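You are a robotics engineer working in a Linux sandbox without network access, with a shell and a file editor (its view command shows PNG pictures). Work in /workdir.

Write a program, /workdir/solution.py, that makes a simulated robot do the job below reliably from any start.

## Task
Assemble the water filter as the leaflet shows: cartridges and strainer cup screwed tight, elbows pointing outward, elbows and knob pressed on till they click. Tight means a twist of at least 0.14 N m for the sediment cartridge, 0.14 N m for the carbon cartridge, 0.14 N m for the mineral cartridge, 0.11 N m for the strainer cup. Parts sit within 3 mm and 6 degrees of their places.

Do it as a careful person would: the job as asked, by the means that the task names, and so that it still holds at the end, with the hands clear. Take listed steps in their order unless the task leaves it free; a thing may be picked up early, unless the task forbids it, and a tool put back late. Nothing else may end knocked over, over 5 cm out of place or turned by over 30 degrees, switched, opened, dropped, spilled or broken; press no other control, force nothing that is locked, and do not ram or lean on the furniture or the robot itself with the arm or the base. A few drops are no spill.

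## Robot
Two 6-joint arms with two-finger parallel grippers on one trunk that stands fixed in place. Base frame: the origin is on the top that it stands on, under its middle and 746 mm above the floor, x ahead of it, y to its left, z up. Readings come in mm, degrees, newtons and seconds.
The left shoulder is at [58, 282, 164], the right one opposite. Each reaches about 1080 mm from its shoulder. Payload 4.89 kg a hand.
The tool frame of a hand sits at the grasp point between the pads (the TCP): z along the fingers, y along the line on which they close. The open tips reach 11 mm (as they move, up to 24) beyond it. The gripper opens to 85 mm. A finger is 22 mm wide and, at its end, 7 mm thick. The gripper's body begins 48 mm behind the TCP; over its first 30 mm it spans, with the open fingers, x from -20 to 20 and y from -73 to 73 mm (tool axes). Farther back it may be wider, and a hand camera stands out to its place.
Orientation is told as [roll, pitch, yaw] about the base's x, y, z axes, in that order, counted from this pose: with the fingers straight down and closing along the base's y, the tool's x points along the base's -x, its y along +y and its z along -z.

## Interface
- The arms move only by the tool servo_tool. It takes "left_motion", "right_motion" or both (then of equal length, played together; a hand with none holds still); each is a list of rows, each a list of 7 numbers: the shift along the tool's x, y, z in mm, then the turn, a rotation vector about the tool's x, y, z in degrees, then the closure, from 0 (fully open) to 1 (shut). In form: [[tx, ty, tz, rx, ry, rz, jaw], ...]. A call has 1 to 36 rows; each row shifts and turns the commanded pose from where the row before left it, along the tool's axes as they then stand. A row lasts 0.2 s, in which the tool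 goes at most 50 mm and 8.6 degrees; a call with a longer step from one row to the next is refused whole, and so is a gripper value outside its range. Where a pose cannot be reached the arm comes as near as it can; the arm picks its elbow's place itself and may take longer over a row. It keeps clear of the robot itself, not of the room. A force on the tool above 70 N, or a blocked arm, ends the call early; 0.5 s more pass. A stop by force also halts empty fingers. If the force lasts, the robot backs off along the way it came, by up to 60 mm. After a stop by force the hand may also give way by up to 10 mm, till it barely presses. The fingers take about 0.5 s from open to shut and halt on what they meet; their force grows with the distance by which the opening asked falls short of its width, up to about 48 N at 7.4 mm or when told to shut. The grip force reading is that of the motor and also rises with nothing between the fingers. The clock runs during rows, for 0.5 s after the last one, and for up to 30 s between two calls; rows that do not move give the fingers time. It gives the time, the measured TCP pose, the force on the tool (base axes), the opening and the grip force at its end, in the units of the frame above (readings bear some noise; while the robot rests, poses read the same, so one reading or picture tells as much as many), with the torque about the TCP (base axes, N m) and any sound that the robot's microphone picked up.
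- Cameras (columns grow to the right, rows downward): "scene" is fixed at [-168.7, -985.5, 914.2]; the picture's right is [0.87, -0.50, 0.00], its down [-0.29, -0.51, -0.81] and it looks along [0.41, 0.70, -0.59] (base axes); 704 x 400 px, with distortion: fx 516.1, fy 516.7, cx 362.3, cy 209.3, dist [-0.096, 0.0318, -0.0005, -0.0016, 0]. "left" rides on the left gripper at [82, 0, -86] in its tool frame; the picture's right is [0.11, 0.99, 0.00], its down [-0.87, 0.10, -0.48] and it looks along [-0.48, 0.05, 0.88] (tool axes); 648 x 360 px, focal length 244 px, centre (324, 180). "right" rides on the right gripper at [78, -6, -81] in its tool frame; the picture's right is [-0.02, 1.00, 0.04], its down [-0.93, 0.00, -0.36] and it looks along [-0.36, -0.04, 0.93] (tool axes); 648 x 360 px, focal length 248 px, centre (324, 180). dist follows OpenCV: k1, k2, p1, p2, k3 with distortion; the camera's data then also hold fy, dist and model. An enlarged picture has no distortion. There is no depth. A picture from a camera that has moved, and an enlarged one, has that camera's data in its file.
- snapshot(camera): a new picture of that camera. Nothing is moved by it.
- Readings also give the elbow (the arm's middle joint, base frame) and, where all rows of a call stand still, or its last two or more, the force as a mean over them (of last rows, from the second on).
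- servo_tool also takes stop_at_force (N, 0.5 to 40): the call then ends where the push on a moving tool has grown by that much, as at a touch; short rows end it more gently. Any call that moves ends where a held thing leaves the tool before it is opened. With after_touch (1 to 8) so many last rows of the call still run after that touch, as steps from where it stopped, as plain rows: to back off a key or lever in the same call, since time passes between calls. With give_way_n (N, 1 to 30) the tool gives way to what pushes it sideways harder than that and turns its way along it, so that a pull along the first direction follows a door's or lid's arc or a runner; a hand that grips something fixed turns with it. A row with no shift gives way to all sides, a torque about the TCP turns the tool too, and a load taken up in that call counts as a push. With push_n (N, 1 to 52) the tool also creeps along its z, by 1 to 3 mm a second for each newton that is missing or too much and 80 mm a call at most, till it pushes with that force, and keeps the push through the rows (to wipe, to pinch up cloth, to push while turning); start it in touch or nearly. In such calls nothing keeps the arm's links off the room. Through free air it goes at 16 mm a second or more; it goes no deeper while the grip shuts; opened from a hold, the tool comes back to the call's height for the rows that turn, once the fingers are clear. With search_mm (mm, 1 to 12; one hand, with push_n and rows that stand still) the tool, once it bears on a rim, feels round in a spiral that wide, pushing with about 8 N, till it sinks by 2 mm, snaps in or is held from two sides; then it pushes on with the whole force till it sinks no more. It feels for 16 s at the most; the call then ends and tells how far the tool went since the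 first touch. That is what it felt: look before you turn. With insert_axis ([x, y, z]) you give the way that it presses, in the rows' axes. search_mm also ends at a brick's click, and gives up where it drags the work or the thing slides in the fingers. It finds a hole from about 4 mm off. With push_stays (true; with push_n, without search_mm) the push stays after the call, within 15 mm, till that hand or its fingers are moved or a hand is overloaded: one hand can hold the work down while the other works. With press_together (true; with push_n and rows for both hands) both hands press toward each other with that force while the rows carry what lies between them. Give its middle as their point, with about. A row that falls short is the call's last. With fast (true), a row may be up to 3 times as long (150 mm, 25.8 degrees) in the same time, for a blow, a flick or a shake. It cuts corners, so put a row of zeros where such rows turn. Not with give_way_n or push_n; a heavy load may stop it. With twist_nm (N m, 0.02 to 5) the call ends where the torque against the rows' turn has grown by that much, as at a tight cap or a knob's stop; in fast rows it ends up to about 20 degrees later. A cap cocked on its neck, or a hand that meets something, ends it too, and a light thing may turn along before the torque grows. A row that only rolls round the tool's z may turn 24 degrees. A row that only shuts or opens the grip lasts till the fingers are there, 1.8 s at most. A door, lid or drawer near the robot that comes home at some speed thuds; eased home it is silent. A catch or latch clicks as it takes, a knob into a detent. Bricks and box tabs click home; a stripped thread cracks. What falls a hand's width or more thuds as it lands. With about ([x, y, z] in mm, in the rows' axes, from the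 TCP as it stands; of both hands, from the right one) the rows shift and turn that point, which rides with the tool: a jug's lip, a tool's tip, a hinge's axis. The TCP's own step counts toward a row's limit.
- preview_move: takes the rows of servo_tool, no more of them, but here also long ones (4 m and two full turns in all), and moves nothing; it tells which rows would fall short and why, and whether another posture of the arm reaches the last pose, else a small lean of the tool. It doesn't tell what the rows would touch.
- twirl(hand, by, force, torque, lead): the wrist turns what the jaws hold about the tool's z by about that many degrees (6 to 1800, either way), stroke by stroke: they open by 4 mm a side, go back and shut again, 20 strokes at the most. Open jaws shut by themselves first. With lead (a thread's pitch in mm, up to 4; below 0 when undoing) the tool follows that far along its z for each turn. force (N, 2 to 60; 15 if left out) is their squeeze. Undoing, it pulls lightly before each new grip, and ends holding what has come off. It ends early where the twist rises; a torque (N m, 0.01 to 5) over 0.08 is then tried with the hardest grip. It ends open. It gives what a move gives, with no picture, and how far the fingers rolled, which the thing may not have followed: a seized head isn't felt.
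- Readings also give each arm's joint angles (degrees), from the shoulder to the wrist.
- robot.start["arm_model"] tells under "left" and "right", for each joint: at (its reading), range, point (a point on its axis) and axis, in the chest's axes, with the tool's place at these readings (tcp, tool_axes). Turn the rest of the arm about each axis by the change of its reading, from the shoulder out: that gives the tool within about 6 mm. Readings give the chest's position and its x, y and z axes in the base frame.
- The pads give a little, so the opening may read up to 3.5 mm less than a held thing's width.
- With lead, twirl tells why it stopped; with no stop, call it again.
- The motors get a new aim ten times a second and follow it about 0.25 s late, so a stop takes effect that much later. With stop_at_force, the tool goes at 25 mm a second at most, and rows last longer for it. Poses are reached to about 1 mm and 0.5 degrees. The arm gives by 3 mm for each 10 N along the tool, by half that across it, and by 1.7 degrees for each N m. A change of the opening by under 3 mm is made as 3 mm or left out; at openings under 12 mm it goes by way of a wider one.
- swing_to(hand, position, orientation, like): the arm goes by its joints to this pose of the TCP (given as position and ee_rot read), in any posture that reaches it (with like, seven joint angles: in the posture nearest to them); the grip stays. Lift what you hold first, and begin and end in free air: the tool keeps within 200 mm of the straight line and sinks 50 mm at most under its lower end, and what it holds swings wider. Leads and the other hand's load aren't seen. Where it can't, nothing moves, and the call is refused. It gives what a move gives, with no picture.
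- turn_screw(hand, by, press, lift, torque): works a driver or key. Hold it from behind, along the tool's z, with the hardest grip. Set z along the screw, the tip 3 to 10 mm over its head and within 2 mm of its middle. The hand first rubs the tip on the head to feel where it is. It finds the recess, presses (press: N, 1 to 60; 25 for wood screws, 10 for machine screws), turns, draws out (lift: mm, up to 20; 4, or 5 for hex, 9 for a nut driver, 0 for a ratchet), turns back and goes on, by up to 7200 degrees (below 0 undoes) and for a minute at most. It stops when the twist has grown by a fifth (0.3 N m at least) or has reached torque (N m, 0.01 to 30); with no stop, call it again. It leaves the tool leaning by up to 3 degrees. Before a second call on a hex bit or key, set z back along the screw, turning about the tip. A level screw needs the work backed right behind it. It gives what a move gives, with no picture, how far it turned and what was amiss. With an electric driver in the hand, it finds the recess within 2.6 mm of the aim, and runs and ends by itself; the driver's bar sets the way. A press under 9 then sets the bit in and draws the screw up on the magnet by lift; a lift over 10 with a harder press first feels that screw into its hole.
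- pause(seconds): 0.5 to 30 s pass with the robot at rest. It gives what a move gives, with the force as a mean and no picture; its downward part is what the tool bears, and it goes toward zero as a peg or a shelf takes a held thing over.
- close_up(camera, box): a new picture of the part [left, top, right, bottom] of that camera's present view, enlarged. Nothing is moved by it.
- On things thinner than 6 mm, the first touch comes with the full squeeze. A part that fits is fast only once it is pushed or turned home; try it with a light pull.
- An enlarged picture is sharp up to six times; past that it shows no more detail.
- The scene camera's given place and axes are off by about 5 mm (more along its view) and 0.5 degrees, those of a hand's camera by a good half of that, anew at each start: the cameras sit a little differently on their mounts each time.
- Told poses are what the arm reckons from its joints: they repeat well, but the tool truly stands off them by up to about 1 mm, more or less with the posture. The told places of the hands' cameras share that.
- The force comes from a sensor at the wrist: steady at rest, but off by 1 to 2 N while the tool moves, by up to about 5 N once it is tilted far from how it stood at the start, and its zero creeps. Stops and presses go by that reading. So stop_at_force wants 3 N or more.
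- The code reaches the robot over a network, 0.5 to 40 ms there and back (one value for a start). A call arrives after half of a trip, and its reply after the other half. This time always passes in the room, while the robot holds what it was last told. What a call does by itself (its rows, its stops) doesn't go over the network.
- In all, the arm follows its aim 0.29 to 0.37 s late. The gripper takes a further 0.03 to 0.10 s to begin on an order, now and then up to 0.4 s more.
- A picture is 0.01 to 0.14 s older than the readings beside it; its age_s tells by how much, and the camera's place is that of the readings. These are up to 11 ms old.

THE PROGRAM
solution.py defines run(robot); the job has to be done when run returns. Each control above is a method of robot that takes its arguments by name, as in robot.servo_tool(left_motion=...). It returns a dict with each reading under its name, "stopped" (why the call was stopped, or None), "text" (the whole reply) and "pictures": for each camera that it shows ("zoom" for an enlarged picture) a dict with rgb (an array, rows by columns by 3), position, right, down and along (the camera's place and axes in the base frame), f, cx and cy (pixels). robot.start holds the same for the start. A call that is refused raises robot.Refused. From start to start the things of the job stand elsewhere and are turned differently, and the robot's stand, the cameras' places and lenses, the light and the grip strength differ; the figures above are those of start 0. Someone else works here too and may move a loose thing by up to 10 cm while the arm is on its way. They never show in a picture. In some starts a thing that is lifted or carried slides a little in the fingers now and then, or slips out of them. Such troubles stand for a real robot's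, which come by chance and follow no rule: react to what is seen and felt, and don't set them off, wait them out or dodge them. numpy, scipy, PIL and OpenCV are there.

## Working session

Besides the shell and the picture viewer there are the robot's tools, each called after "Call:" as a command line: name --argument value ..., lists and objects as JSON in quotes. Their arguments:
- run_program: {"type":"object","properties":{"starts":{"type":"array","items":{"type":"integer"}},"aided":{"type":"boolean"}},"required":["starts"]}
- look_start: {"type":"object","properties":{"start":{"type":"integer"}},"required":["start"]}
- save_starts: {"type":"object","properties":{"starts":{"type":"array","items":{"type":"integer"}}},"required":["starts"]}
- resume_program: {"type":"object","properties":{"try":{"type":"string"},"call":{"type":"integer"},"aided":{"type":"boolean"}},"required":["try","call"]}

Start 0 reads:
clock: 0.0
left_position: [565.8, 277.8, 309.4]
left_ee_rot: [0.0, 0.0, 0.0]
left_contact_force: [0.0, 0.0, 0.0]
left_torque: [0.0, 0.0, 0.0]
left_gripper_width: 85.2
left_grip_force: 0.1
left_joint angles: [0.9, 2.4, 0.0, 93.1, 95.5, 90.0, 0.9]
left_elbow: [77.1, 413.0, 588.9]
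right_position: [696.8, -368.2, 256.2]
right_ee_rot: [0.0, 0.0, 0.0]
right_contact_force: [0.0, 0.0, 0.0]
right_torque: [0.0, 0.0, 0.0]
right_gripper_width: 85.2
right_grip_force: 0.1
right_joint angles: [-7.5, 19.0, 0.0, 80.9, 99.9, 90.0, -7.5]
right_elbow: [197.8, -431.0, 565.9]
chest position: [-0.0, 0.1, 164.0]
chest axes: [[1.0, 0.0, 0.0], [0.0, 1.0, 0.0], [0.0, 0.0, 1.0]]
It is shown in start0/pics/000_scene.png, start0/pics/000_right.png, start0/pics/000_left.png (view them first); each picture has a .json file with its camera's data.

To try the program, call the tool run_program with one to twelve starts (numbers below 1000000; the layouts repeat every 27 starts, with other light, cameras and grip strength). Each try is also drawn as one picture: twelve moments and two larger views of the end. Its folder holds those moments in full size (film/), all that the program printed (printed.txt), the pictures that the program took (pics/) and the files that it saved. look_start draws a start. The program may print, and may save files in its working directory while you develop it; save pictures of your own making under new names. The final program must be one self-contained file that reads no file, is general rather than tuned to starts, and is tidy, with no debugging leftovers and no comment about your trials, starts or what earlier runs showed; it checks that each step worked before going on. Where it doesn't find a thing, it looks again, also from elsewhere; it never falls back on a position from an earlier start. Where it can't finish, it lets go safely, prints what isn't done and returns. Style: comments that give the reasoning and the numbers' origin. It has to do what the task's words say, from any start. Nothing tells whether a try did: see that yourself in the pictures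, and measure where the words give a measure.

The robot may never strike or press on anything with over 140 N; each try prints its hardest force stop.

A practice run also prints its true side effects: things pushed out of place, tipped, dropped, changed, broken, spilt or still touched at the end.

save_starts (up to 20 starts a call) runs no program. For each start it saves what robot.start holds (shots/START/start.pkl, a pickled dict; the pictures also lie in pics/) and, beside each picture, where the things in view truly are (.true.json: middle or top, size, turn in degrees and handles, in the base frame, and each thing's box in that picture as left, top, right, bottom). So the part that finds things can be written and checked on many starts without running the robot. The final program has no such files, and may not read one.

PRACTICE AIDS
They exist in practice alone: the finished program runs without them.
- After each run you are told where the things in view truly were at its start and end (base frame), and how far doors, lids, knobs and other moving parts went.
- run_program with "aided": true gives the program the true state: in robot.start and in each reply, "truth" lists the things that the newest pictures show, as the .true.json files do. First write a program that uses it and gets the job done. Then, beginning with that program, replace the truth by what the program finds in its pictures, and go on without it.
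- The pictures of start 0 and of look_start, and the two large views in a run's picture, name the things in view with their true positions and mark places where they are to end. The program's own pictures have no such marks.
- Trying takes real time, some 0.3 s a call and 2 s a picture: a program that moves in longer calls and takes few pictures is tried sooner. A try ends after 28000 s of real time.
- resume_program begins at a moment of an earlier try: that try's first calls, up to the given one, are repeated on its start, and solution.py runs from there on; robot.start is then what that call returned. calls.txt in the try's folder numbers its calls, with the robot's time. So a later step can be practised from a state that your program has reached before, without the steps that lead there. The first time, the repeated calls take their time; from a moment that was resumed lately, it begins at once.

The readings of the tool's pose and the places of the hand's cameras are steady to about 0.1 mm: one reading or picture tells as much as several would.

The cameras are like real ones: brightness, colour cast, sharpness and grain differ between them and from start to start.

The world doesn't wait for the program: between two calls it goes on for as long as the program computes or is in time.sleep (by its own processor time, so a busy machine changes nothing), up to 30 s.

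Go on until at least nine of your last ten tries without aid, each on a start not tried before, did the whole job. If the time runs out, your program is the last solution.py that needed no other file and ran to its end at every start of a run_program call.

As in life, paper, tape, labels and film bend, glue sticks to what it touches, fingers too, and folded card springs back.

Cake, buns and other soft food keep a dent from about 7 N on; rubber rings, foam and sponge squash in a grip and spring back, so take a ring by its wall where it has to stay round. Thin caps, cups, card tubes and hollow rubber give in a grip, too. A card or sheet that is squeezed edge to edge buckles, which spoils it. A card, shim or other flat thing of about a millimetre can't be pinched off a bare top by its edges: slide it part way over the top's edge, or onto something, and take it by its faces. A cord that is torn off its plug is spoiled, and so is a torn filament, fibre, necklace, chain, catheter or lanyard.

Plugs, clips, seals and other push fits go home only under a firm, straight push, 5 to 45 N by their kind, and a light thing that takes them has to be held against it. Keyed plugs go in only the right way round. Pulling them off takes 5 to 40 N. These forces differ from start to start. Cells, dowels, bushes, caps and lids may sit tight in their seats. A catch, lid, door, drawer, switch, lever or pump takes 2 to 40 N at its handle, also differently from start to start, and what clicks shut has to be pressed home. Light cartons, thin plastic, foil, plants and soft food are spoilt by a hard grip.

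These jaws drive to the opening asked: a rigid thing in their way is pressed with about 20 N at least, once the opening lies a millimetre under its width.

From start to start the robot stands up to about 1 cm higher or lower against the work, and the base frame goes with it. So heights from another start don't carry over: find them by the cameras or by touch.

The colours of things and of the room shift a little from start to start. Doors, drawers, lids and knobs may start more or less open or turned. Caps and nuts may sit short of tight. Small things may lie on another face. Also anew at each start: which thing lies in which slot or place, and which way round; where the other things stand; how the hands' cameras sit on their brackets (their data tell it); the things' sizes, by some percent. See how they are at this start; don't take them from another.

```bash
cd /workdir && ls -laR . | head -50 && cat start0/pics/*.json && nproc && free -g && python3 -c "import cv2, numpy, scipy; print(cv2.__version__, numpy.__version__, scipy.__version__)"
```

```text
.:
total 16
drwxr-xr-x  4 agent agent 4096 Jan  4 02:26 .
drwxr-xr-x 22 root  root  4096 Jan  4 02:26 ..
drwxr-xr-x  2 agent agent 4096 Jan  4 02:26 pics
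drwxr-xr-x  3 agent agent 4096 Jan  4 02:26 start0

./pics:
total 8
drwxr-xr-x 2 agent agent 4096 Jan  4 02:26 .
drwxr-xr-x 4 agent agent 4096 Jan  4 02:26 ..

./start0:
total 12
drwxr-xr-x 3 agent agent 4096 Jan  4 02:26 .
drwxr-xr-x 4 agent agent 4096 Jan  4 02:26 ..
drwxr-xr-x 2 agent agent 4096 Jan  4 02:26 pics

./start0/pics:
total 1072
drwxr-xr-x 2 agent agent   4096 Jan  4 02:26 .
drwxr-xr-x 3 agent agent   4096 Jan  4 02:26 ..
-rw-r--r-- 1 agent agent    195 Jan  1  1970 000_left.json
-rw-r--r-- 1 agent agent 359393 Jan  1  1970 000_left.png
-rw-r--r-- 1 agent agent    197 Jan  1  1970 000_right.json
-rw-r--r-- 1 agent agent 271990 Jan  1  1970 000_right.png
-rw-r--r-- 1 agent agent    275 Jan  1  1970 000_scene.json
-rw-r--r-- 1 agent agent 438554 Jan  1  1970 000_scene.png
{"position": [484.9, 276.1, 395.1], "right": [-0.1125, 0.9936, -0.0017], "down": [0.8704, 0.0993, 0.4823], "along": [0.4795, 0.0528, -0.876], "f": 243.5, "cx": 324.0, "cy": 180.0, "age_s": 0.031}{"position": [618.9, -374.7, 337.7], "right": [0.0192, 0.9991, -0.0398], "down": [0.9315, -0.0034, 0.3635], "along": [0.3631, -0.044, -0.9307], "f": 247.9, "cx": 324.0, "cy": 180.0, "age_s": 0.049}{"position": [-168.7, -985.5, 914.2], "right": [0.8658, -0.5004, 0.0], "down": [-0.2932, -0.5073, -0.8104], "along": [0.4055, 0.7016, -0.5859], "f": 516.1, "cx": 362.3, "cy": 209.3, "fy": 516.7, "dist": [-0.096, 0.0318, -0.0005, -0.0016, 0], "model": "radial", "age_s": 0.02}2
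               total        used        free      shared  buff/cache   available
Mem:               3           0           3           0           0           3
Swap:              0           0           0
4.12.0 2.3.5 1.16.1
```

View /workdir/start0/pics/000_scene.png

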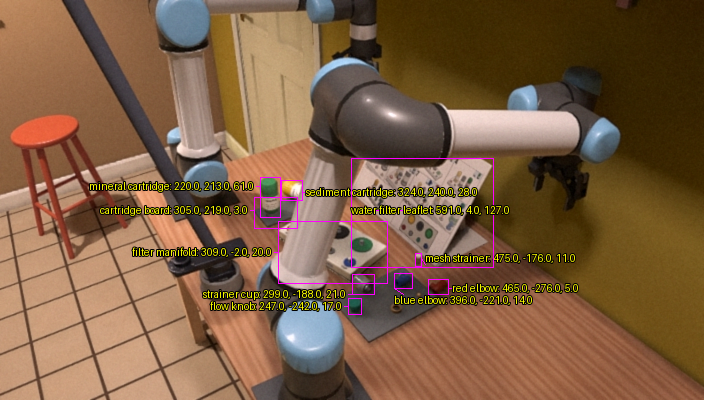

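View /workdir/start0/pics/000_right.png

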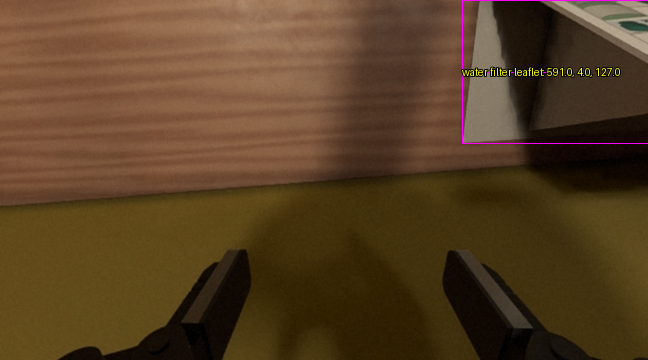

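View /workdir/start0/pics/000_left.png

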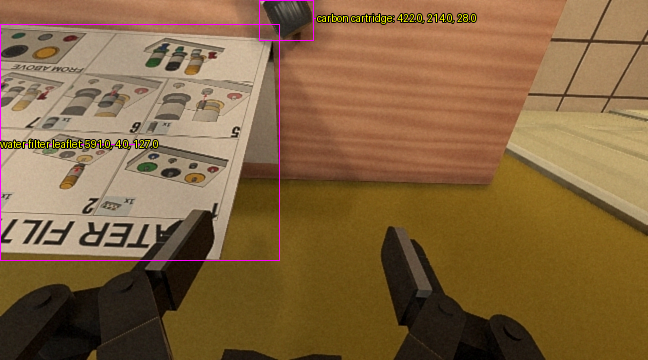

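Call:
save_starts --starts '[0,1,2,3,4,5,6,7,8,9,10,11,12,13]'

```text
shots/0: start.pkl, pics/000_scene.true.json, pics/000_right.true.json, pics/000_left.true.json
shots/1: start.pkl, pics/000_scene.true.json, pics/000_right.true.json, pics/000_left.true.json
shots/2: start.pkl, pics/000_scene.true.json, pics/000_right.true.json, pics/000_left.true.json
shots/3: start.pkl, pics/000_scene.true.json, pics/000_right.true.json, pics/000_left.true.json
shots/4: start.pkl, pics/000_scene.true.json, pics/000_right.true.json, pics/000_left.true.json
shots/5: start.pkl, pics/000_scene.true.json, pics/000_right.true.json, pics/000_left.true.json
shots/6: start.pkl, pics/000_scene.true.json, pics/000_right.true.json, pics/000_left.true.json
shots/7: start.pkl, pics/000_scene.true.json, pics/000_right.true.json, pics/000_left.true.json
shots/8: start.pkl, pics/000_scene.true.json, pics/000_right.true.json, pics/000_left.true.json
shots/9: start.pkl, pics/000_scene.true.json, pics/000_right.true.json, pics/000_left.true.json
shots/10: start.pkl, pics/000_scene.true.json, pics/000_right.true.json, pics/000_left.true.json
shots/11: start.pkl, pics/000_scene.true.json, pics/000_right.true.json, pics/000_left.true.json
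shots/12: start.pkl, pics/000_scene.true.json, pics/000_right.true.json, pics/000_left.true.json
shots/13: start.pkl, pics/000_scene.true.json, pics/000_right.true.json, pics/000_left.true.json
```

```bash
cd /workdir && ls shots/0/pics && cat shots/0/pics/000_scene.true.json && python3 -c "
import pickle
s=pickle.load(open('shots/0/start.pkl','rb'))
for k,v in s.items():
    if k=='pictures':
        for c,p in v.items(): print(c,{a:(b if a!='rgb' else b.shape) for a,b in p.items()})
    else: print(k,':',v)
"
```

```text
000_left.json
000_left.png
000_left.true.json
000_right.json
000_right.png
000_right.true.json
000_scene.json
000_scene.png
000_scene.true.json
{"time_s": 0.0, "things": [{"name": "filter manifold", "centre": [309.0, -2.0, 20.0], "size": [274.0, 149.0, 52.0], "yaw": -70.0, "tilt": 0, "foot_top_z": [-6.0, 46.0], "box": [278, 221, 387, 283]}, {"name": "mesh strainer", "centre": [475.0, -176.0, 11.0], "size": [15.0, 15.0, 33.0], "yaw": 179.0, "tilt": 0, "foot_top_z": [-6.0, 28.0], "box": [415, 253, 421, 266]}, {"name": "sediment cartridge", "centre": [324.0, 240.0, 28.0], "size": [50.0, 50.0, 114.0], "yaw": 23.0, "tilt": 90, "foot_top_z": [-1.0, 57.0], "box": [281, 180, 302, 200]}, {"name": "carbon cartridge", "centre": [422.0, 214.0, 28.0], "size": [50.0, 50.0, 114.0], "yaw": -57.0, "tilt": 90, "foot_top_z": [-1.0, 57.0]}, {"name": "mineral cartridge", "centre": [220.0, 213.0, 61.0], "size": [50.0, 50.0, 114.0], "yaw": -12.0, "tilt": 0, "foot_top_z": [4.0, 118.0], "box": [260, 177, 280, 217]}, {"name": "strainer cup", "centre": [299.0, -188.0, 21.0], "size": [35.0, 35.0, 44.0], "yaw": 100.0, "tilt": 93, "foot_top_z": [2.0, 40.0], "box": [352, 274, 374, 294]}, {"name": "red elbow", "centre": [465.0, -276.0, 5.0], "size": [35.0, 24.0, 39.0], "yaw": -78.0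, "tilt": 94, "foot_top_z": [-10.0, 21.0], "box": [428, 279, 448, 294]}, {"name": "blue elbow", "centre": [396.0, -221.0, 14.0], "size": [35.0, 24.0, 39.0], "yaw": 94.0, "tilt": 94, "foot_top_z": [-1.0, 30.0], "box": [394, 273, 412, 288]}, {"name": "flow knob", "centre": [247.0, -242.0, 17.0], "size": [31.0, 31.0, 27.0], "yaw": 75.0, "tilt": 0, "foot_top_z": [4.0, 31.0], "box": [348, 298, 361, 314]}, {"name": "water filter leaflet", "centre": [591.0, 4.0, 127.0], "size": [420.0, 193.0, 265.0], "yaw": -86.0, "tilt": 0, "foot_top_z": [-6.0, 260.0], "box": [351, 158, 493, 267]}, {"name": "cartridge board", "centre": [305.0, 219.0, 3.0], "size": [93.0, 249.0, 18.0], "yaw": -86.0, "tilt": 0, "foot_top_z": [-6.0, 12.0], "box": [254, 197, 297, 228]}]}stopped : None
text : clock: 0.0
left_position: [565.8, 277.8, 309.4]
left_ee_rot: [0.0, 0.0, 0.0]
left_contact_force: [0.0, 0.0, 0.0]
left_torque: [0.0, 0.0, 0.0]
left_gripper_width: 85.2
left_grip_force: 0.1
left_joint angles: [0.9, 2.4, 0.0, 93.1, 95.5, 90.0, 0.9]
left_elbow: [77.1, 413.0, 588.9]
right_position: [696.8, -368.2, 256.2]
right_ee_rot: [0.0, 0.0, 0.0]
right_contact_force: [0.0, 0.0, 0.0]
right_torque: [0.0, 0.0, 0.0]
right_gripper_width: 85.2
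right_grip_force: 0.1
right_joint angles: [-7.5, 19.0, 0.0, 80.9, 99.9, 90.0, -7.5]
right_elbow: [197.8, -431.0, 565.9]
chest position: [-0.0, 0.1, 164.0]
chest axes: [[1.0, 0.0, 0.0], [0.0, 1.0, 0.0], [0.0, 0.0, 1.0]]
clock : 0.0
left_position : [565.8, 277.8, 309.4]
left_ee_rot : [0.0, 0.0, 0.0]
left_contact_force : [0.0, 0.0, 0.0]
left_torque : [0.0, 0.0, 0.0]
left_gripper_width : 85.2
left_grip_force : 0.1
left_joint angles : [0.9, 2.4, 0.0, 93.1, 95.5, 90.0, 0.9]
left_elbow : [77.1, 413.0, 588.9]
right_position : [696.8, -368.2, 256.2]
right_ee_rot : [0.0, 0.0, 0.0]
right_contact_force : [0.0, 0.0, 0.0]
right_torque : [0.0, 0.0, 0.0]
right_gripper_width : 85.2
right_grip_force : 0.1
right_joint angles : [-7.5, 19.0, 0.0, 80.9, 99.9, 90.0, -7.5]
right_elbow : [197.8, -431.0, 565.9]
chest position : [-0.0, 0.1, 164.0]
chest axes : [[1.0, 0.0, 0.0], [0.0, 1.0, 0.0], [0.0, 0.0, 1.0]]
scene {'position': array([-168.7, -985.5,  914.2]), 'right': array([ 0.8658, -0.5004,  0.    ]), 'down': array([-0.2932, -0.5073, -0.8104]), 'along': array([ 0.4055,  0.7016, -0.5859]), 'f': 516.1, 'cx': 362.3, 'cy': 209.3, 'fy': 516.7, 'dist': array([-0.096 ,  0.0318, -0.0005, -0.0016,  0.    ]), 'model': 'radial', 'age_s': 0.02, 'rgb': (400, 704, 3)}
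right {'position': array([ 618.9, -374.7,  337.7]), 'right': array([ 0.0192,  0.9991, -0.0398]), 'down': array([ 0.9315, -0.0034,  0.3635]), 'along': array([ 0.3631, -0.044 , -0.9307]), 'f': 247.9, 'cx': 324.0, 'cy': 180.0, 'age_s': 0.049, 'rgb': (360, 648, 3)}
left {'position': array([484.9, 276.1, 395.1]), 'right': array([-0.1125,  0.9936, -0.0017]), 'down': array([0.8704, 0.0993, 0.4823]), 'along': array([ 0.4795,  0.0528, -0.876 ]), 'f': 243.5, 'cx': 324.0, 'cy': 180.0, 'age_s': 0.031, 'rgb': (360, 648, 3)}
arm_model : {'left': {'at': [0.9, 2.37, 0.0, 93.08, 95.49, 89.96, 0.92], 'range': [[-170.0, 170.0], [-95.0, 112.0], [0.0, 0.0], [2.0, 164.0], [-66.0, 273.0], [-170.0, 170.0], [-175.0, 175.0]], 'point': [[60.0, 420.0, 0.0], [57.8, 282.0, 0.0], [57.8, 282.0, 0.0], [77.5, 412.7, 424.7], [467.7, 406.6, 387.4], [465.7, 279.6, 387.4], [565.7, 277.9, 287.5]], 'axis': [[0.0, 0.0, -1.0], [0.0158, 0.9999, 0.0], [0.0, 0.0, 0.0], [0.0158, 0.9999, 0.0], [-0.0158, -0.9999, 0.0], [0.9999, -0.0158, 0.0007], [-0.0006, 0.0007, 1.0]], 'slides': [False, False, False, False, False, False, False], 'tcp': [565.8, 277.8, 145.5], 'tool_axes': [[-1.0, -0.0004, -0.0006], [-0.0004, 1.0, -0.0007], [0.0006, -0.0007, -1.0]]}, 'right': {'at': [-7.47, 19.01, 0.0, 80.89, 99.91, 89.97, -7.46], 'range': [[-170.0, 170.0], [-95.0, 112.0], [0.0, 0.0], [2.0, 164.0], [-66.0, 273.0], [-170.0, 170.0], [-175.0, 175.0]], 'point': [[60.0, -420.0, 0.0], [77.9, -283.2, 0.0], [77.9, -283.2, 0.0], [198.1, -431.0, 401.9], [581.0, -481.2, 334.5], [597.5, -355.3, 334.5], [696.7, -368.3, 234.5]], 'axis': [[0.0, 0.0, 1.0], [0.13, 0.9915, 0.0], [0.0, 0.0, 0.0], [0.13, 0.9915, 0.0], [-0.13, -0.9915, 0.0], [-0.9915, 0.13, -0.0003], [0.0004, 0.0005, -1.0]], 'slides': [False, False, False, False, False, False, False], 'tcp':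 [696.8, -368.2, 92.5], 'tool_axes': [[-1.0, 0.0002, -0.0004], [0.0002, 1.0, 0.0005], [0.0004, 0.0005, -1.0]]}}
```

```bash
cd /workdir && python3 -c "
from PIL import Image
ims=[Image.open(f'shots/{i}/pics/000_scene.png').crop((200,120,560,360)).resize((660,440),Image.LANCZOS) for i in range(9)]
W=Image.new('RGB',(660*3,440*3))
for i,im in enumerate(ims): W.paste(im,((i%3)*660,(i//3)*440))
W.save('/tmp/a.png')
"
```

```text
(no output)
```

View /tmp/a.png

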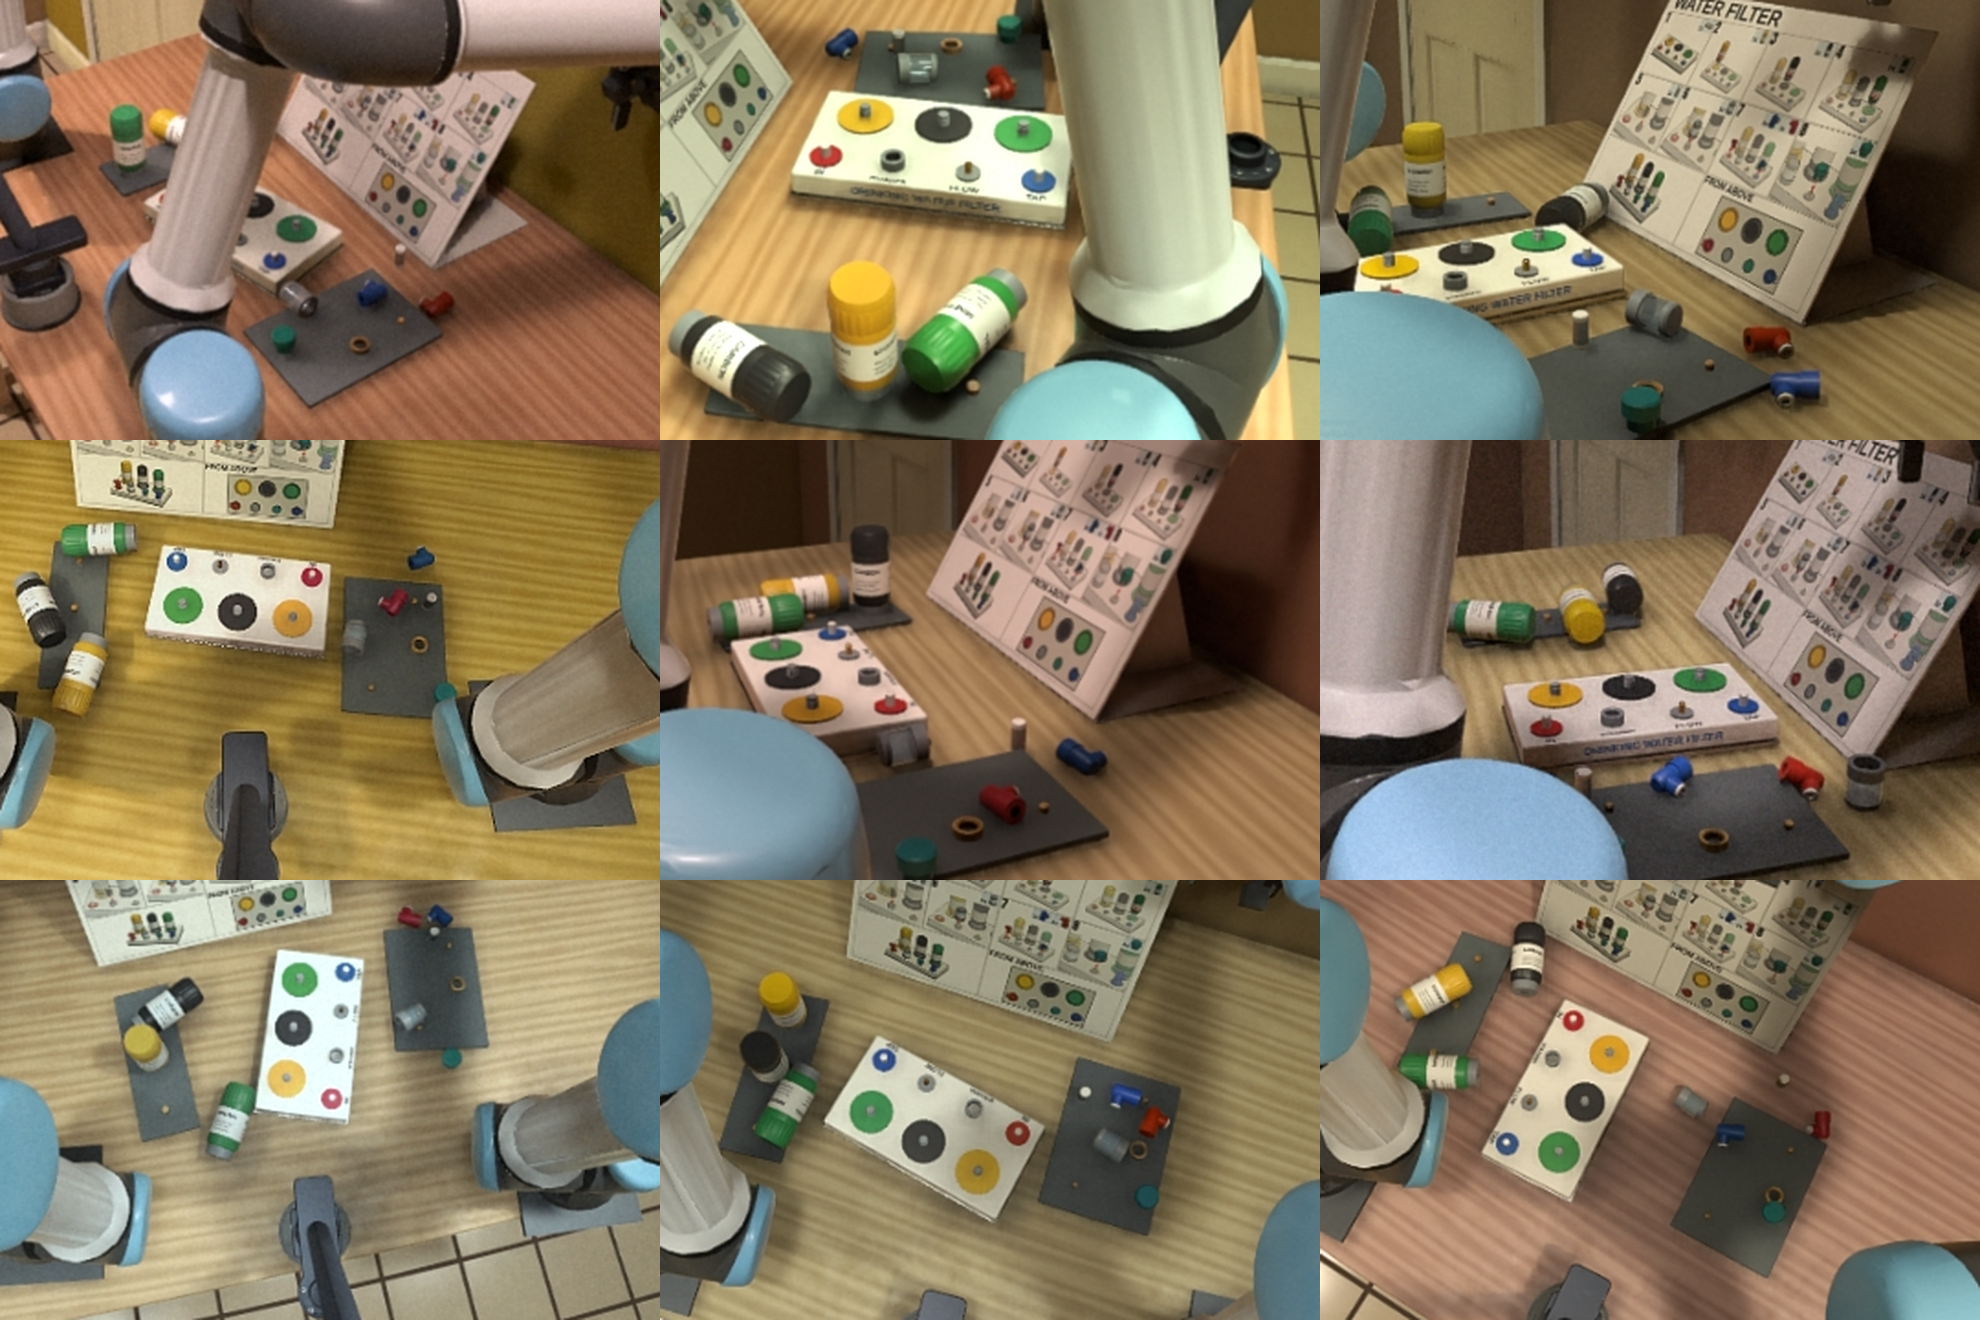

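Call:
save_starts --starts '[14,15,16,17,18,19,20,21,22,23,24,25,26,27,28,54]'

```text
shots/14: start.pkl, pics/000_scene.true.json, pics/000_right.true.json, pics/000_left.true.json
shots/15: start.pkl, pics/000_scene.true.json, pics/000_right.true.json, pics/000_left.true.json
shots/16: start.pkl, pics/000_scene.true.json, pics/000_right.true.json, pics/000_left.true.json
shots/17: start.pkl, pics/000_scene.true.json, pics/000_right.true.json, pics/000_left.true.json
shots/18: start.pkl, pics/000_scene.true.json, pics/000_right.true.json, pics/000_left.true.json
shots/19: start.pkl, pics/000_scene.true.json, pics/000_right.true.json, pics/000_left.true.json
shots/20: start.pkl, pics/000_scene.true.json, pics/000_right.true.json, pics/000_left.true.json
shots/21: start.pkl, pics/000_scene.true.json, pics/000_right.true.json, pics/000_left.true.json
shots/22: start.pkl, pics/000_scene.true.json, pics/000_right.true.json, pics/000_left.true.json
shots/23: start.pkl, pics/000_scene.true.json, pics/000_right.true.json, pics/000_left.true.json
shots/24: start.pkl, pics/000_scene.true.json, pics/000_right.true.json, pics/000_left.true.json
shots/25: start.pkl, pics/000_scene.true.json, pics/000_right.true.json, pics/000_left.true.json
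shots/26: start.pkl, pics/000_scene.true.json, pics/000_right.true.json, pics/000_left.true.json
shots/27: start.pkl, pics/000_scene.true.json, pics/000_right.true.json, pics/000_left.true.json
shots/28: start.pkl, pics/000_scene.true.json, pics/000_right.true.json, pics/000_left.true.json
shots/54: start.pkl, pics/000_scene.true.json, pics/000_right.true.json, pics/000_left.true.json
```

Call:
look_start --start 7

```text
clock: 0.0
left_position: [678.7, 342.9, 262.4]
left_ee_rot: [0.0, 0.0, 0.0]
left_contact_force: [0.0, 0.0, 0.0]
left_torque: [0.0, 0.0, 0.0]
left_gripper_width: 85.0
left_grip_force: 0.1
left_joint angles: [-5.3, 16.8, 0.0, 83.0, 99.7, 90.0, -5.3]
left_elbow: [183.1, 424.1, 570.9]
right_position: [624.1, -221.7, 252.7]
right_ee_rot: [0.0, 0.1, 0.0]
right_contact_force: [0.0, 0.0, 0.0]
right_torque: [0.0, 0.0, 0.0]
right_gripper_width: 85.0
right_grip_force: 0.0
right_joint angles: [6.4, 13.6, 0.0, 88.6, 102.0, 90.0, 6.4]
right_elbow: [157.8, -402.1, 577.0]
chest position: [-0.3, -0.1, 164.0]
chest axes: [[1.0, 0.0, 0.0], [0.0, 1.0, 0.0], [0.0, 0.0, 1.0]]
pictures: runs/003_start7/pics/000_scene.png, runs/003_start7/pics/000_right.png, runs/003_start7/pics/000_left.png
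```

```bash
cd /workdir && cat > tab.py <<'E'
import json,glob,pickle
for i in list(range(29))+[54]:
    T={}
    for c in ['scene','left','right']:
        for t in json.load(open(f'shots/{i}/pics/000_{c}.true.json'))['things']: T[t['name']]=t
    s=pickle.load(open(f'shots/{i}/start.pkl','rb'))
    print(i,'cam',s['pictures']['scene']['position'],'f',s['pictures']['scene']['f'],'L',s['left_position'],'R',s['right_position'])
    print('   '+' | '.join(f"{n.split()[0][:4] if n.split()[0]!='strainer' else 'cup'} {[int(x) for x in t['centre']]} y{int(t['yaw'])} t{t['tilt']}" for n,t in T.items()))
E
python3 tab.py
```

```text
0 cam [-168.7 -985.5  914.2] f 516.1 L [565.8, 277.8, 309.4] R [696.8, -368.2, 256.2]
   filt [309, -2, 20] y-70 t0 | mesh [475, -176, 11] y179 t0 | sedi [324, 240, 28] y23 t90 | carb [422, 214, 28] y-57 t90 | mine [220, 213, 61] y-12 t0 | cup [299, -188, 21] y100 t93 | red [465, -276, 5] y-78 t94 | blue [396, -221, 14] y94 t94 | flow [247, -242, 17] y75 t0 | wate [591, 4, 127] y-86 t0 | cart [305, 219, 3] y-86 t0
1 cam [ 97.6 701.9 639.9] f 516.1 L [558.5, 51.8, 297.5] R [444.7, -342.4, 350.7]
   filt [212, -68, 25] y178 t0 | mesh [291, -269, 25] y-180 t0 | sedi [228, 225, 67] y131 t0 | carb [330, 246, 34] y-116 t90 | mine [151, 177, 33] y153 t89 | cup [259, -217, 26] y-165 t92 | red [163, -205, 19] y-153 t94 | blue [363, -279, 10] y148 t94 | flow [160, -327, 22] y80 t0 | wate [524, 0, 131] y-96 t0 | fitt [224, -255, 8] y-84 t0
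2 cam [  13.4 -716.7  378.4] f 511.0 L [446.4, 472.8, 349.7] R [560.3, -28.9, 302.9]
   filt [250, 117, 22] y3 t0 | mesh [295, -39, 22] y-8 t0 | sedi [259, 354, 60] y87 t0 | carb [410, 252, 20] y-51 t90 | mine [179, 290, 27] y-43 t98 | cup [368, -37, 22] y-62 t92 | red [448, -101, 7] y82 t94 | blue [421, -177, 7] y-122 t94 | flow [287, -172, 19] y26 t0 | wate [571, 147, 129] y-83 t0 | fitt [303, -104, 5] y-78 t0 | cart [259, 354, 5] y-90 t0
3 cam [-95.   -1.3 841.2] f 333.7 L [532.4, 175.8, 307.2] R [519.5, -211.2, 347.1]
   filt [290, 2, 20] y81 t0 | mesh [276, -278, 20] y119 t0 | sedi [174, 224, 28] y76 t90 | carb [274, 297, 28] y103 t90 | mine [390, 217, 28] y179 t90 | cup [223, -161, 21] y-17 t92 | red [280, -225, 14] y-125 t94 | blue [357, -281, 6] y16 t94 | flow [136, -278, 17] y165 t0 | wate [539, 48, 128] y-97 t0 | cart [284, 251, 4] y-89 t0
4 cam [ -13.5 -754.8  412. ] f 516.1 L [591.8, 370.8, 345.2] R [558.0, -57.7, 341.9]
   filt [279, 88, 24] y85 t0 | mesh [404, -92, 15] y4 t0 | sedi [347, 333, 31] y-10 t90 | carb [426, 301, 62] y83 t0 | mine [268, 283, 31] y-180 t90 | cup [302, -60, 15] y81 t92 | red [333, -189, 18] y-172 t94 | blue [440, -144, 9] y8 t94 | flow [233, -236, 21] y-127 t0 | wate [606, 127, 131] y-93 t0 | cart [345, 304, 7] y-92 t0 | fitt [295, -168, 7] y-94 t0
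5 cam [   3.6 -708.8  429.2] f 496.0 L [644.2, 436.0, 337.2] R [552.9, -95.6, 262.7]
   filt [327, 51, 16] y-7 t0 | mesh [226, -71, 16] y-118 t0 | sedi [359, 311, 24] y170 t90 | carb [444, 381, 24] y167 t90 | mine [244, 322, 24] y59 t90 | cup [460, -149, 12] y91 t180 | red [419, -115, 6] y60 t116 | blue [309, -79, 10] y-66 t94 | flow [210, -167, 13] y-59 t0 | wate [600, 93, 124] y-94 t0 | fitt [306, -133, 0] y-96 t0
6 cam [   8.4   36.2 1018.3] f 349.8 L [551.6, 219.7, 280.5] R [558.6, -352.6, 344.8]
   filt [310, -25, 18] y-12 t0 | mesh [466, -254, 18] y48 t0 | sedi [291, 234, 59] y32 t0 | carb [370, 206, 27] y31 t90 | mine [176, 115, 17] y-113 t90 | cup [321, -192, 19] y-63 t92 | red [513, -224, 3] y157 t94 | blue [508, -275, 3] y124 t94 | flow [246, -251, 5] y7 t0 | wate [595, 136, 124] y-81 t0 | cart [291, 234, 1] y-80 t0 | fitt [378, -247, 1] y-93 t0
7 cam [  63.7    4.2 1053.2] f 417.1 L [678.7, 342.9, 262.4] R [624.1, -221.7, 252.7]
   filt [288, 72, 18] y75 t0 | mesh [383, -122, 18] y168 t0 | sedi [395, 320, 59] y76 t0 | carb [309, 317, 59] y-7 t0 | mine [262, 275, 27] y79 t90 | cup [322, -172, 19] y72 t92 | red [368, -229, 12] y78 t94 | blue [395, -181, 12] y173 t94 | flow [263, -234, 15] y57 t0 | wate [590, 53, 125] y-95 t0 | fitt [329, -177, 1] y-93 t0
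8 cam [  47.8    1.7 1061.9] f 412.6 L [587.8, 459.9, 266.6] R [560.6, 5.3, 314.2]
   filt [275, 138, 16] y180 t0 | mesh [432, -131, 7] y-142 t0 | sedi [324, 385, 24] y-125 t90 | carb [437, 288, 15] y-157 t90 | mine [224, 314, 23] y24 t90 | cup [344, -25, 8] y1 t92 | red [396, -202, 3] y-67 t94 | blue [324, -91, 10] y-162 t94 | flow [251, -185, 13] y113 t0 | wate [580, 94, 124] y-94 t0 | cart [328, 352, 0] y-85 t0
9 cam [ -2.  804.1 483.2] f 496.0 L [512.2, 228.2, 274.8] R [519.6, -211.6, 347.6]
   filt [294, 21, 24] y177 t0 | mesh [283, -200, 24] y-113 t0 | sedi [310, 207, 32] y176 t91 | carb [446, 271, 31] y180 t90 | mine [199, 211, 28] y118 t96 | cup [425, -234, 20] y97 t180 | red [372, -268, 18] y109 t95 | blue [324, -146, 15] y-44 t74 | flow [236, -251, 21] y17 t0 | cart [346, 239, 8] y-86 t0 | wate [580, -20, 133] y-101 t0 | fitt [282, -220, 8] y-95 t0
10 cam [  -6.7 -189.4 1062.1] f 412.3 L [468.6, 434.6, 304.6] R [653.3, -282.4, 271.9]
   filt [282, 137, 20] y177 t0 | mesh [339, -82, 20] y-44 t0 | sedi [252, 353, 57] y61 t0 | carb [368, 272, 20] y-58 t90 | mine [171, 312, 28] y41 t90 | cup [431, -83, 17] y51 t107 | red [265, -76, 15] y77 t94 | blue [426, -149, 12] y2 t91 | flow [300, -143, 18] y-126 t0 | wate [555, 154, 130] y-86 t0 | cart [252, 353, 5] y-75 t0
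11 cam [  -5.3 -207.3  970.7] f 381.0 L [550.4, 107.4, 341.2] R [463.8, -316.2, 281.7]
   filt [241, -5, 16] y-173 t0 | mesh [240, -336, 16] y174 t0 | sedi [256, 232, 24] y-85 t90 | carb [378, 134, 15] y-79 t90 | mine [178, 178, 24] y63 t90 | cup [250, -213, 17] y-7 t92 | red [224, -271, 10] y-19 t94 | blue [378, -193, 1] y-68 t94 | flow [164, -324, 13] y68 t0 | wate [517, -52, 123] y-95 t0 | fitt [229, -282, -1] y-93 t0
12 cam [ 38.6 820.7 495.7] f 521.3 L [510.3, 233.2, 286.5] R [629.6, -305.6, 347.0]
   filt [251, -28, 21] y-14 t0 | mesh [411, -231, 12] y-83 t0 | sedi [310, 181, 26] y-24 t98 | carb [401, 193, 28] y148 t90 | mine [202, 257, 58] y-55 t0 | cup [308, -254, 21] y157 t92 | red [377, -159, 6] y-19 t94 | blue [391, -285, 10] y56 t113 | flow [175, -277, 18] y136 t0 | wate [571, -97, 129] y-93 t0 | cart [303, 238, 5] y-94 t0
13 cam [ -68.2   95.9 1038.9] f 353.2 L [635.0, 271.1, 303.2] R [639.3, -272.1, 257.8]
   filt [289, -14, 15] y-101 t0 | mesh [354, -266, 15] y-139 t0 | sedi [457, 246, 14] y4 t90 | carb [361, 163, 23] y59 t90 | mine [135, 164, 14] y-60 t90 | cup [279, -210, 15] y9 t92 | red [204, -156, 1] y-110 t94 | blue [379, -293, 9] y-162 t94 | flow [239, -283, 12] y-159 t0 | wate [583, 52, 123] y-90 t0 | fitt [287, -277, -1] y-90 t0
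14 cam [ 178.3 -748.8  441.9] f 491.6 L [480.8, 289.4, 284.8] R [575.9, -177.4, 310.6]
   filt [337, 28, 20] y5 t0 | mesh [383, -183, 20] y13 t0 | sedi [355, 293, 28] y-11 t90 | carb [477, 272, 19] y6 t90 | mine [197, 141, 19] y78 t90 | cup [340, -72, 11] y54 t91 | red [477, -192, 5] y50 t94 | blue [336, -191, 14] y-84 t94 | flow [280, -223, 17] y-44 t0 | wate [610, 93, 127] y-84 t0 | cart [310, 265, 3] y-88 t0 | fitt [340, -188, 3] y-85 t0
15 cam [  -96.2 -1146.4   573.1] f 511.0 L [520.0, 211.5, 353.2] R [535.6, -305.4, 343.9]
   filt [316, -1, 22] y157 t0 | mesh [377, -193, 22] y-78 t0 | sedi [277, 209, 30] y134 t90 | carb [381, 224, 30] y133 t90 | cup [459, -186, 13] y-76 t92 | red [409, -267, 17] y-33 t94 | blue [459, -234, 7] y-72 t94 | flow [250, -249, 19] y-61 t0 | wate [567, 34, 129] y-84 t0 | fitt [327, -236, 5] y-85 t0 | cart [273, 238, 5] y-77 t0
16 cam [ -72.2  112.7 1015.2] f 377.2 L [557.0, 68.7, 263.8] R [526.1, -292.5, 322.1]
   filt [221, -27, 16] y-29 t0 | mesh [267, -271, 16] y-131 t0 | sedi [284, 148, 14] y-125 t90 | carb [458, 326, 15] y-147 t90 | mine [181, 186, 23] y-154 t91 | cup [328, -192, 12] y150 t180 | red [376, -284, 2] y-85 t94 | blue [325, -303, 5] y163 t93 | flow [174, -315, 13] y0 t0 | wate [514, -38, 125] y-95 t0 | fitt [219, -286, 0] y-98 t0
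17 cam [-238.7 -985.7  659.7] f 496.0 L [603.2, 247.7, 281.1] R [531.6, -179.5, 346.7]
   filt [252, 28, 13] y-180 t0 | mesh [297, -240, 13] y-86 t0 | sedi [309, 190, 21] y9 t90 | carb [373, 360, 12] y-88 t90 | mine [53, 249, 12] y-24 t90 | cup [268, -120, 6] y76 t92 | red [359, -227, 0] y126 t94 | blue [358, -275, 0] y-93 t94 | wate [530, -38, 123] y-98 t0
18 cam [ 48.2 814.  520.1] f 506.0 L [640.0, 247.4, 267.8] R [634.1, -228.1, 269.6]
   filt [387, 41, 15] y-90 t0 | mesh [496, -112, 6] y12 t0 | sedi [341, 223, 19] y-142 t96 | carb [380, 329, 23] y27 t90 | mine [228, 227, 23] y85 t91 | cup [377, -242, 16] y-35 t92 | red [413, -195, 10] y160 t94 | blue [497, -162, 1] y18 t94 | flow [263, -260, 12] y175 t0 | wate [619, 82, 124] y-84 t0 | fitt [352, -193, -1] y-91 t0 | cart [284, 283, -1] y-74 t0
19 cam [ -21.9 -614.6  405.6] f 516.1 L [382.2, 465.4, 245.6] R [472.0, 53.4, 259.7]
   filt [319, 153, 18] y-88 t0 | mesh [371, -53, 18] y10 t0 | sedi [231, 351, 25] y55 t89 | carb [402, 312, 16] y-86 t90 | mine [395, 413, 24] y-65 t100 | cup [422, -125, 18] y1 t90 | red [280, -30, 12] y92 t94 | blue [418, -11, 6] y148 t112 | flow [264, -99, 15] y-45 t0 | wate [594, 204, 125] y-88 t0 | cart [267, 389, 1] y-95 t0 | fitt [321, -95, 1] y-94 t0
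20 cam [ 31.3 779.8 444.8] f 496.0 L [546.9, 125.9, 325.8] R [505.4, -368.4, 309.6]
   filt [304, -64, 24] y0 t0 | mesh [415, -264, 24] y-2 t0 | sedi [321, 165, 31] y68 t90 | carb [374, 244, 31] y154 t89 | mine [234, 147, 29] y-43 t98 | cup [353, -186, 24] y-65 t92 | red [223, -192, 13] y173 t121 | blue [430, -208, 12] y-174 t94 | flow [252, -285, 21] y72 t0 | wate [551, 45, 131] y-89 t0 | fitt [323, -256, 7] y-78 t0 | cart [309, 207, 7] y-95 t0
21 cam [ 67.8 807.3 402.7] f 516.1 L [579.8, 224.2, 246.7] R [514.4, -223.3, 264.5]
   filt [271, 31, 19] y154 t0 | mesh [179, -147, 19] y61 t0 | sedi [199, 221, 57] y19 t0 | carb [375, 270, 26] y134 t90 | mine [257, 254, 57] y85 t0 | cup [335, -95, 10] y-119 t92 | red [337, -221, 13] y6 t94 | blue [361, -130, 4] y-117 t94 | flow [183, -234, 16] y35 t0 | wate [541, 10, 127] y-95 t0 | fitt [251, -217, 2] y-91 t0 | cart [257, 254, 2] y-77 t0
22 cam [ 198.5 -768.1  449.4] f 448.2 L [569.4, 233.8, 257.6] R [526.3, -194.3, 276.8]
   filt [302, 6, 19] y7 t0 | mesh [457, -243, 10] y112 t0 | sedi [293, 202, 28] y159 t90 | carb [358, 284, 28] y-137 t90 | mine [194, 216, 28] y83 t90 | cup [334, -124, 15] y112 t180 | red [271, -135, 4] y-1 t94 | blue [430, -113, 4] y-80 t94 | flow [212, -306, 16] y-171 t0 | wate [559, 12, 126] y-83 t0 | fitt [315, -233, 2] y-88 t0 | cart [266, 247, 2] y-92 t0
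23 cam [  10.6 -797.4  484.2] f 506.0 L [532.7, 439.0, 337.2] R [543.1, -139.8, 296.3]
   filt [289, 56, 16] y154 t0 | mesh [444, -153, 8] y127 t0 | sedi [248, 277, 52] y76 t0 | carb [413, 305, 15] y20 t90 | mine [134, 250, 19] y-109 t82 | cup [271, -155, 16] y168 t92 | red [211, -119, 4] y86 t92 | blue [428, -243, 2] y-120 t94 | flow [278, -191, 13] y-135 t0 | wate [571, 66, 125] y-84 t0 | fitt [309, -197, 1] y-86 t0
24 cam [   -5.6 -1016.3   680.6] f 526.5 L [540.0, 447.9, 302.1] R [552.3, -98.1, 288.7]
   filt [299, 83, 23] y-84 t0 | mesh [257, -82, 14] y-15 t0 | sedi [377, 366, 31] y59 t90 | carb [361, 245, 22] y-107 t90 | mine [273, 354, 31] y-138 t89 | cup [352, -145, 24] y24 t92 | red [251, -130, 19] y126 t94 | blue [414, -81, 13] y-163 t121 | flow [249, -206, 20] y44 t0 | wate [586, 128, 131] y-84 t0 | fitt [329, -169, 7] y-86 t0 | cart [269, 312, 7] y-81 t0
25 cam [ 161.6 -758.5  465.5] f 531.8 L [537.9, 259.6, 267.5] R [542.3, -143.8, 297.8]
   filt [340, 46, 23] y2 t0 | mesh [382, -140, 23] y79 t0 | sedi [269, 160, 21] y64 t90 | carb [476, 177, 21] y124 t90 | mine [202, 249, 63] y141 t0 | cup [219, -69, 14] y-42 t92 | red [459, -219, 7] y-168 t94 | blue [470, -151, 13] y-146 t92 | flow [296, -198, 19] y21 t0 | wate [608, -37, 129] y-84 t0 | cart [304, 285, 6] y-77 t0 | fitt [329, -193, 6] y-83 t0
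26 cam [ 26.1 892.6 422.2] f 491.1 L [651.8, 334.4, 283.6] R [551.6, -103.1, 343.0]
   filt [327, 29, 20] y167 t0 | mesh [449, -225, 11] y-75 t0 | sedi [329, 235, 24] y-24 t81 | carb [417, 270, 25] y69 t98 | mine [200, 241, 25] y-14 t97 | cup [422, -149, 21] y-122 t92 | red [350, -101, 14] y-44 t94 | blue [375, -211, 14] y-145 t94 | flow [278, -187, 17] y-11 t0 | wate [595, 64, 127] y-95 t0 | fitt [320, -164, 3] y-92 t0
27 cam [-16.7 736.2 453.6] f 531.8 L [528.5, 186.5, 263.5] R [615.8, -232.1, 249.7]
   filt [309, -2, 20] y-70 t0 | mesh [475, -176, 11] y179 t0 | sedi [324, 240, 28] y23 t90 | carb [422, 214, 28] y-57 t90 | mine [220, 213, 61] y-12 t0 | cup [299, -188, 21] y100 t93 | red [465, -276, 5] y-78 t94 | blue [396, -221, 14] y94 t94 | flow [247, -242, 17] y75 t0 | wate [591, 4, 127] y-86 t0 | cart [305, 219, 3] y-86 t0 | fitt [330, -255, 3] y-86 t0
28 cam [   5.2 -191.4  984.9] f 414.3 L [550.8, 107.4, 267.9] R [473.2, -301.6, 307.0]
   filt [212, -68, 25] y178 t0 | mesh [291, -269, 25] y-180 t0 | sedi [228, 225, 67] y131 t0 | carb [330, 246, 34] y-116 t90 | mine [151, 177, 33] y153 t89 | cup [259, -217, 26] y-165 t92 | red [163, -205, 19] y-153 t94 | blue [363, -279, 10] y148 t94 | flow [160, -327, 22] y80 t0 | wate [524, 0, 131] y-96 t0 | fitt [224, -255, 8] y-84 t0 | cart [227, 225, 8] y-88 t0
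54 cam [ 120.8 -782.   509.2] f 506.0 L [514.1, 224.8, 306.9] R [517.9, -215.5, 277.8]
   filt [309, -2, 20] y-70 t0 | mesh [475, -176, 11] y179 t0 | sedi [324, 240, 28] y23 t90 | carb [422, 214, 28] y-57 t90 | mine [220, 213, 61] y-12 t0 | cup [299, -188, 21] y100 t93 | red [465, -276, 5] y-78 t94 | blue [396, -221, 14] y94 t94 | flow [247, -242, 17] y75 t0 | wate [591, 4, 127] y-86 t0 | fitt [330, -255, 3] y-86 t0 | cart [305, 219, 3] y-86 t0
```

View /workdir/runs/003_start7/pics/000_scene.png

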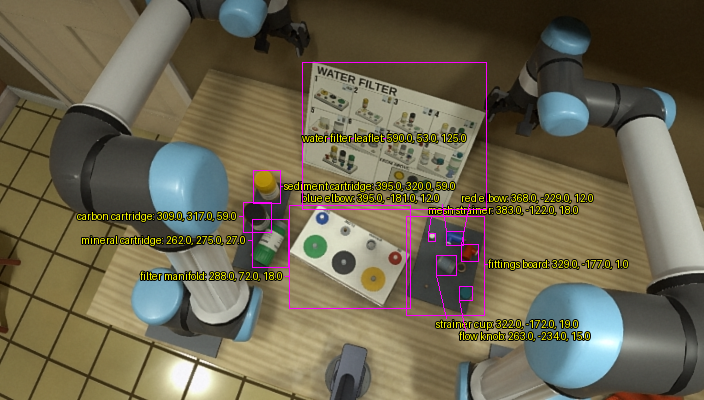

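```bash
cd /workdir && cat > solution.py <<'E'
from PIL import Image
def run(robot):
    boxes={'a':[295,55,495,215],'b':[300,70,400,150],'c':[385,85,490,160],'d':[300,105,400,165],'e':[380,125,480,185],'f':[300,140,470,215],
           'man':[280,200,420,315],'fit':[400,210,500,290],'car':[225,165,320,275]}
    for k,b in boxes.items():
        r=robot.close_up(camera='scene',box=b)
        p=r['pictures']['zoom']
        print(k,{a:(v if a!='rgb' else v.shape) for a,v in p.items()}, r.keys(), r['text'])
        Image.fromarray(p['rgb']).save(f'z_{k}.png')
E
```

```text
(no output)
```

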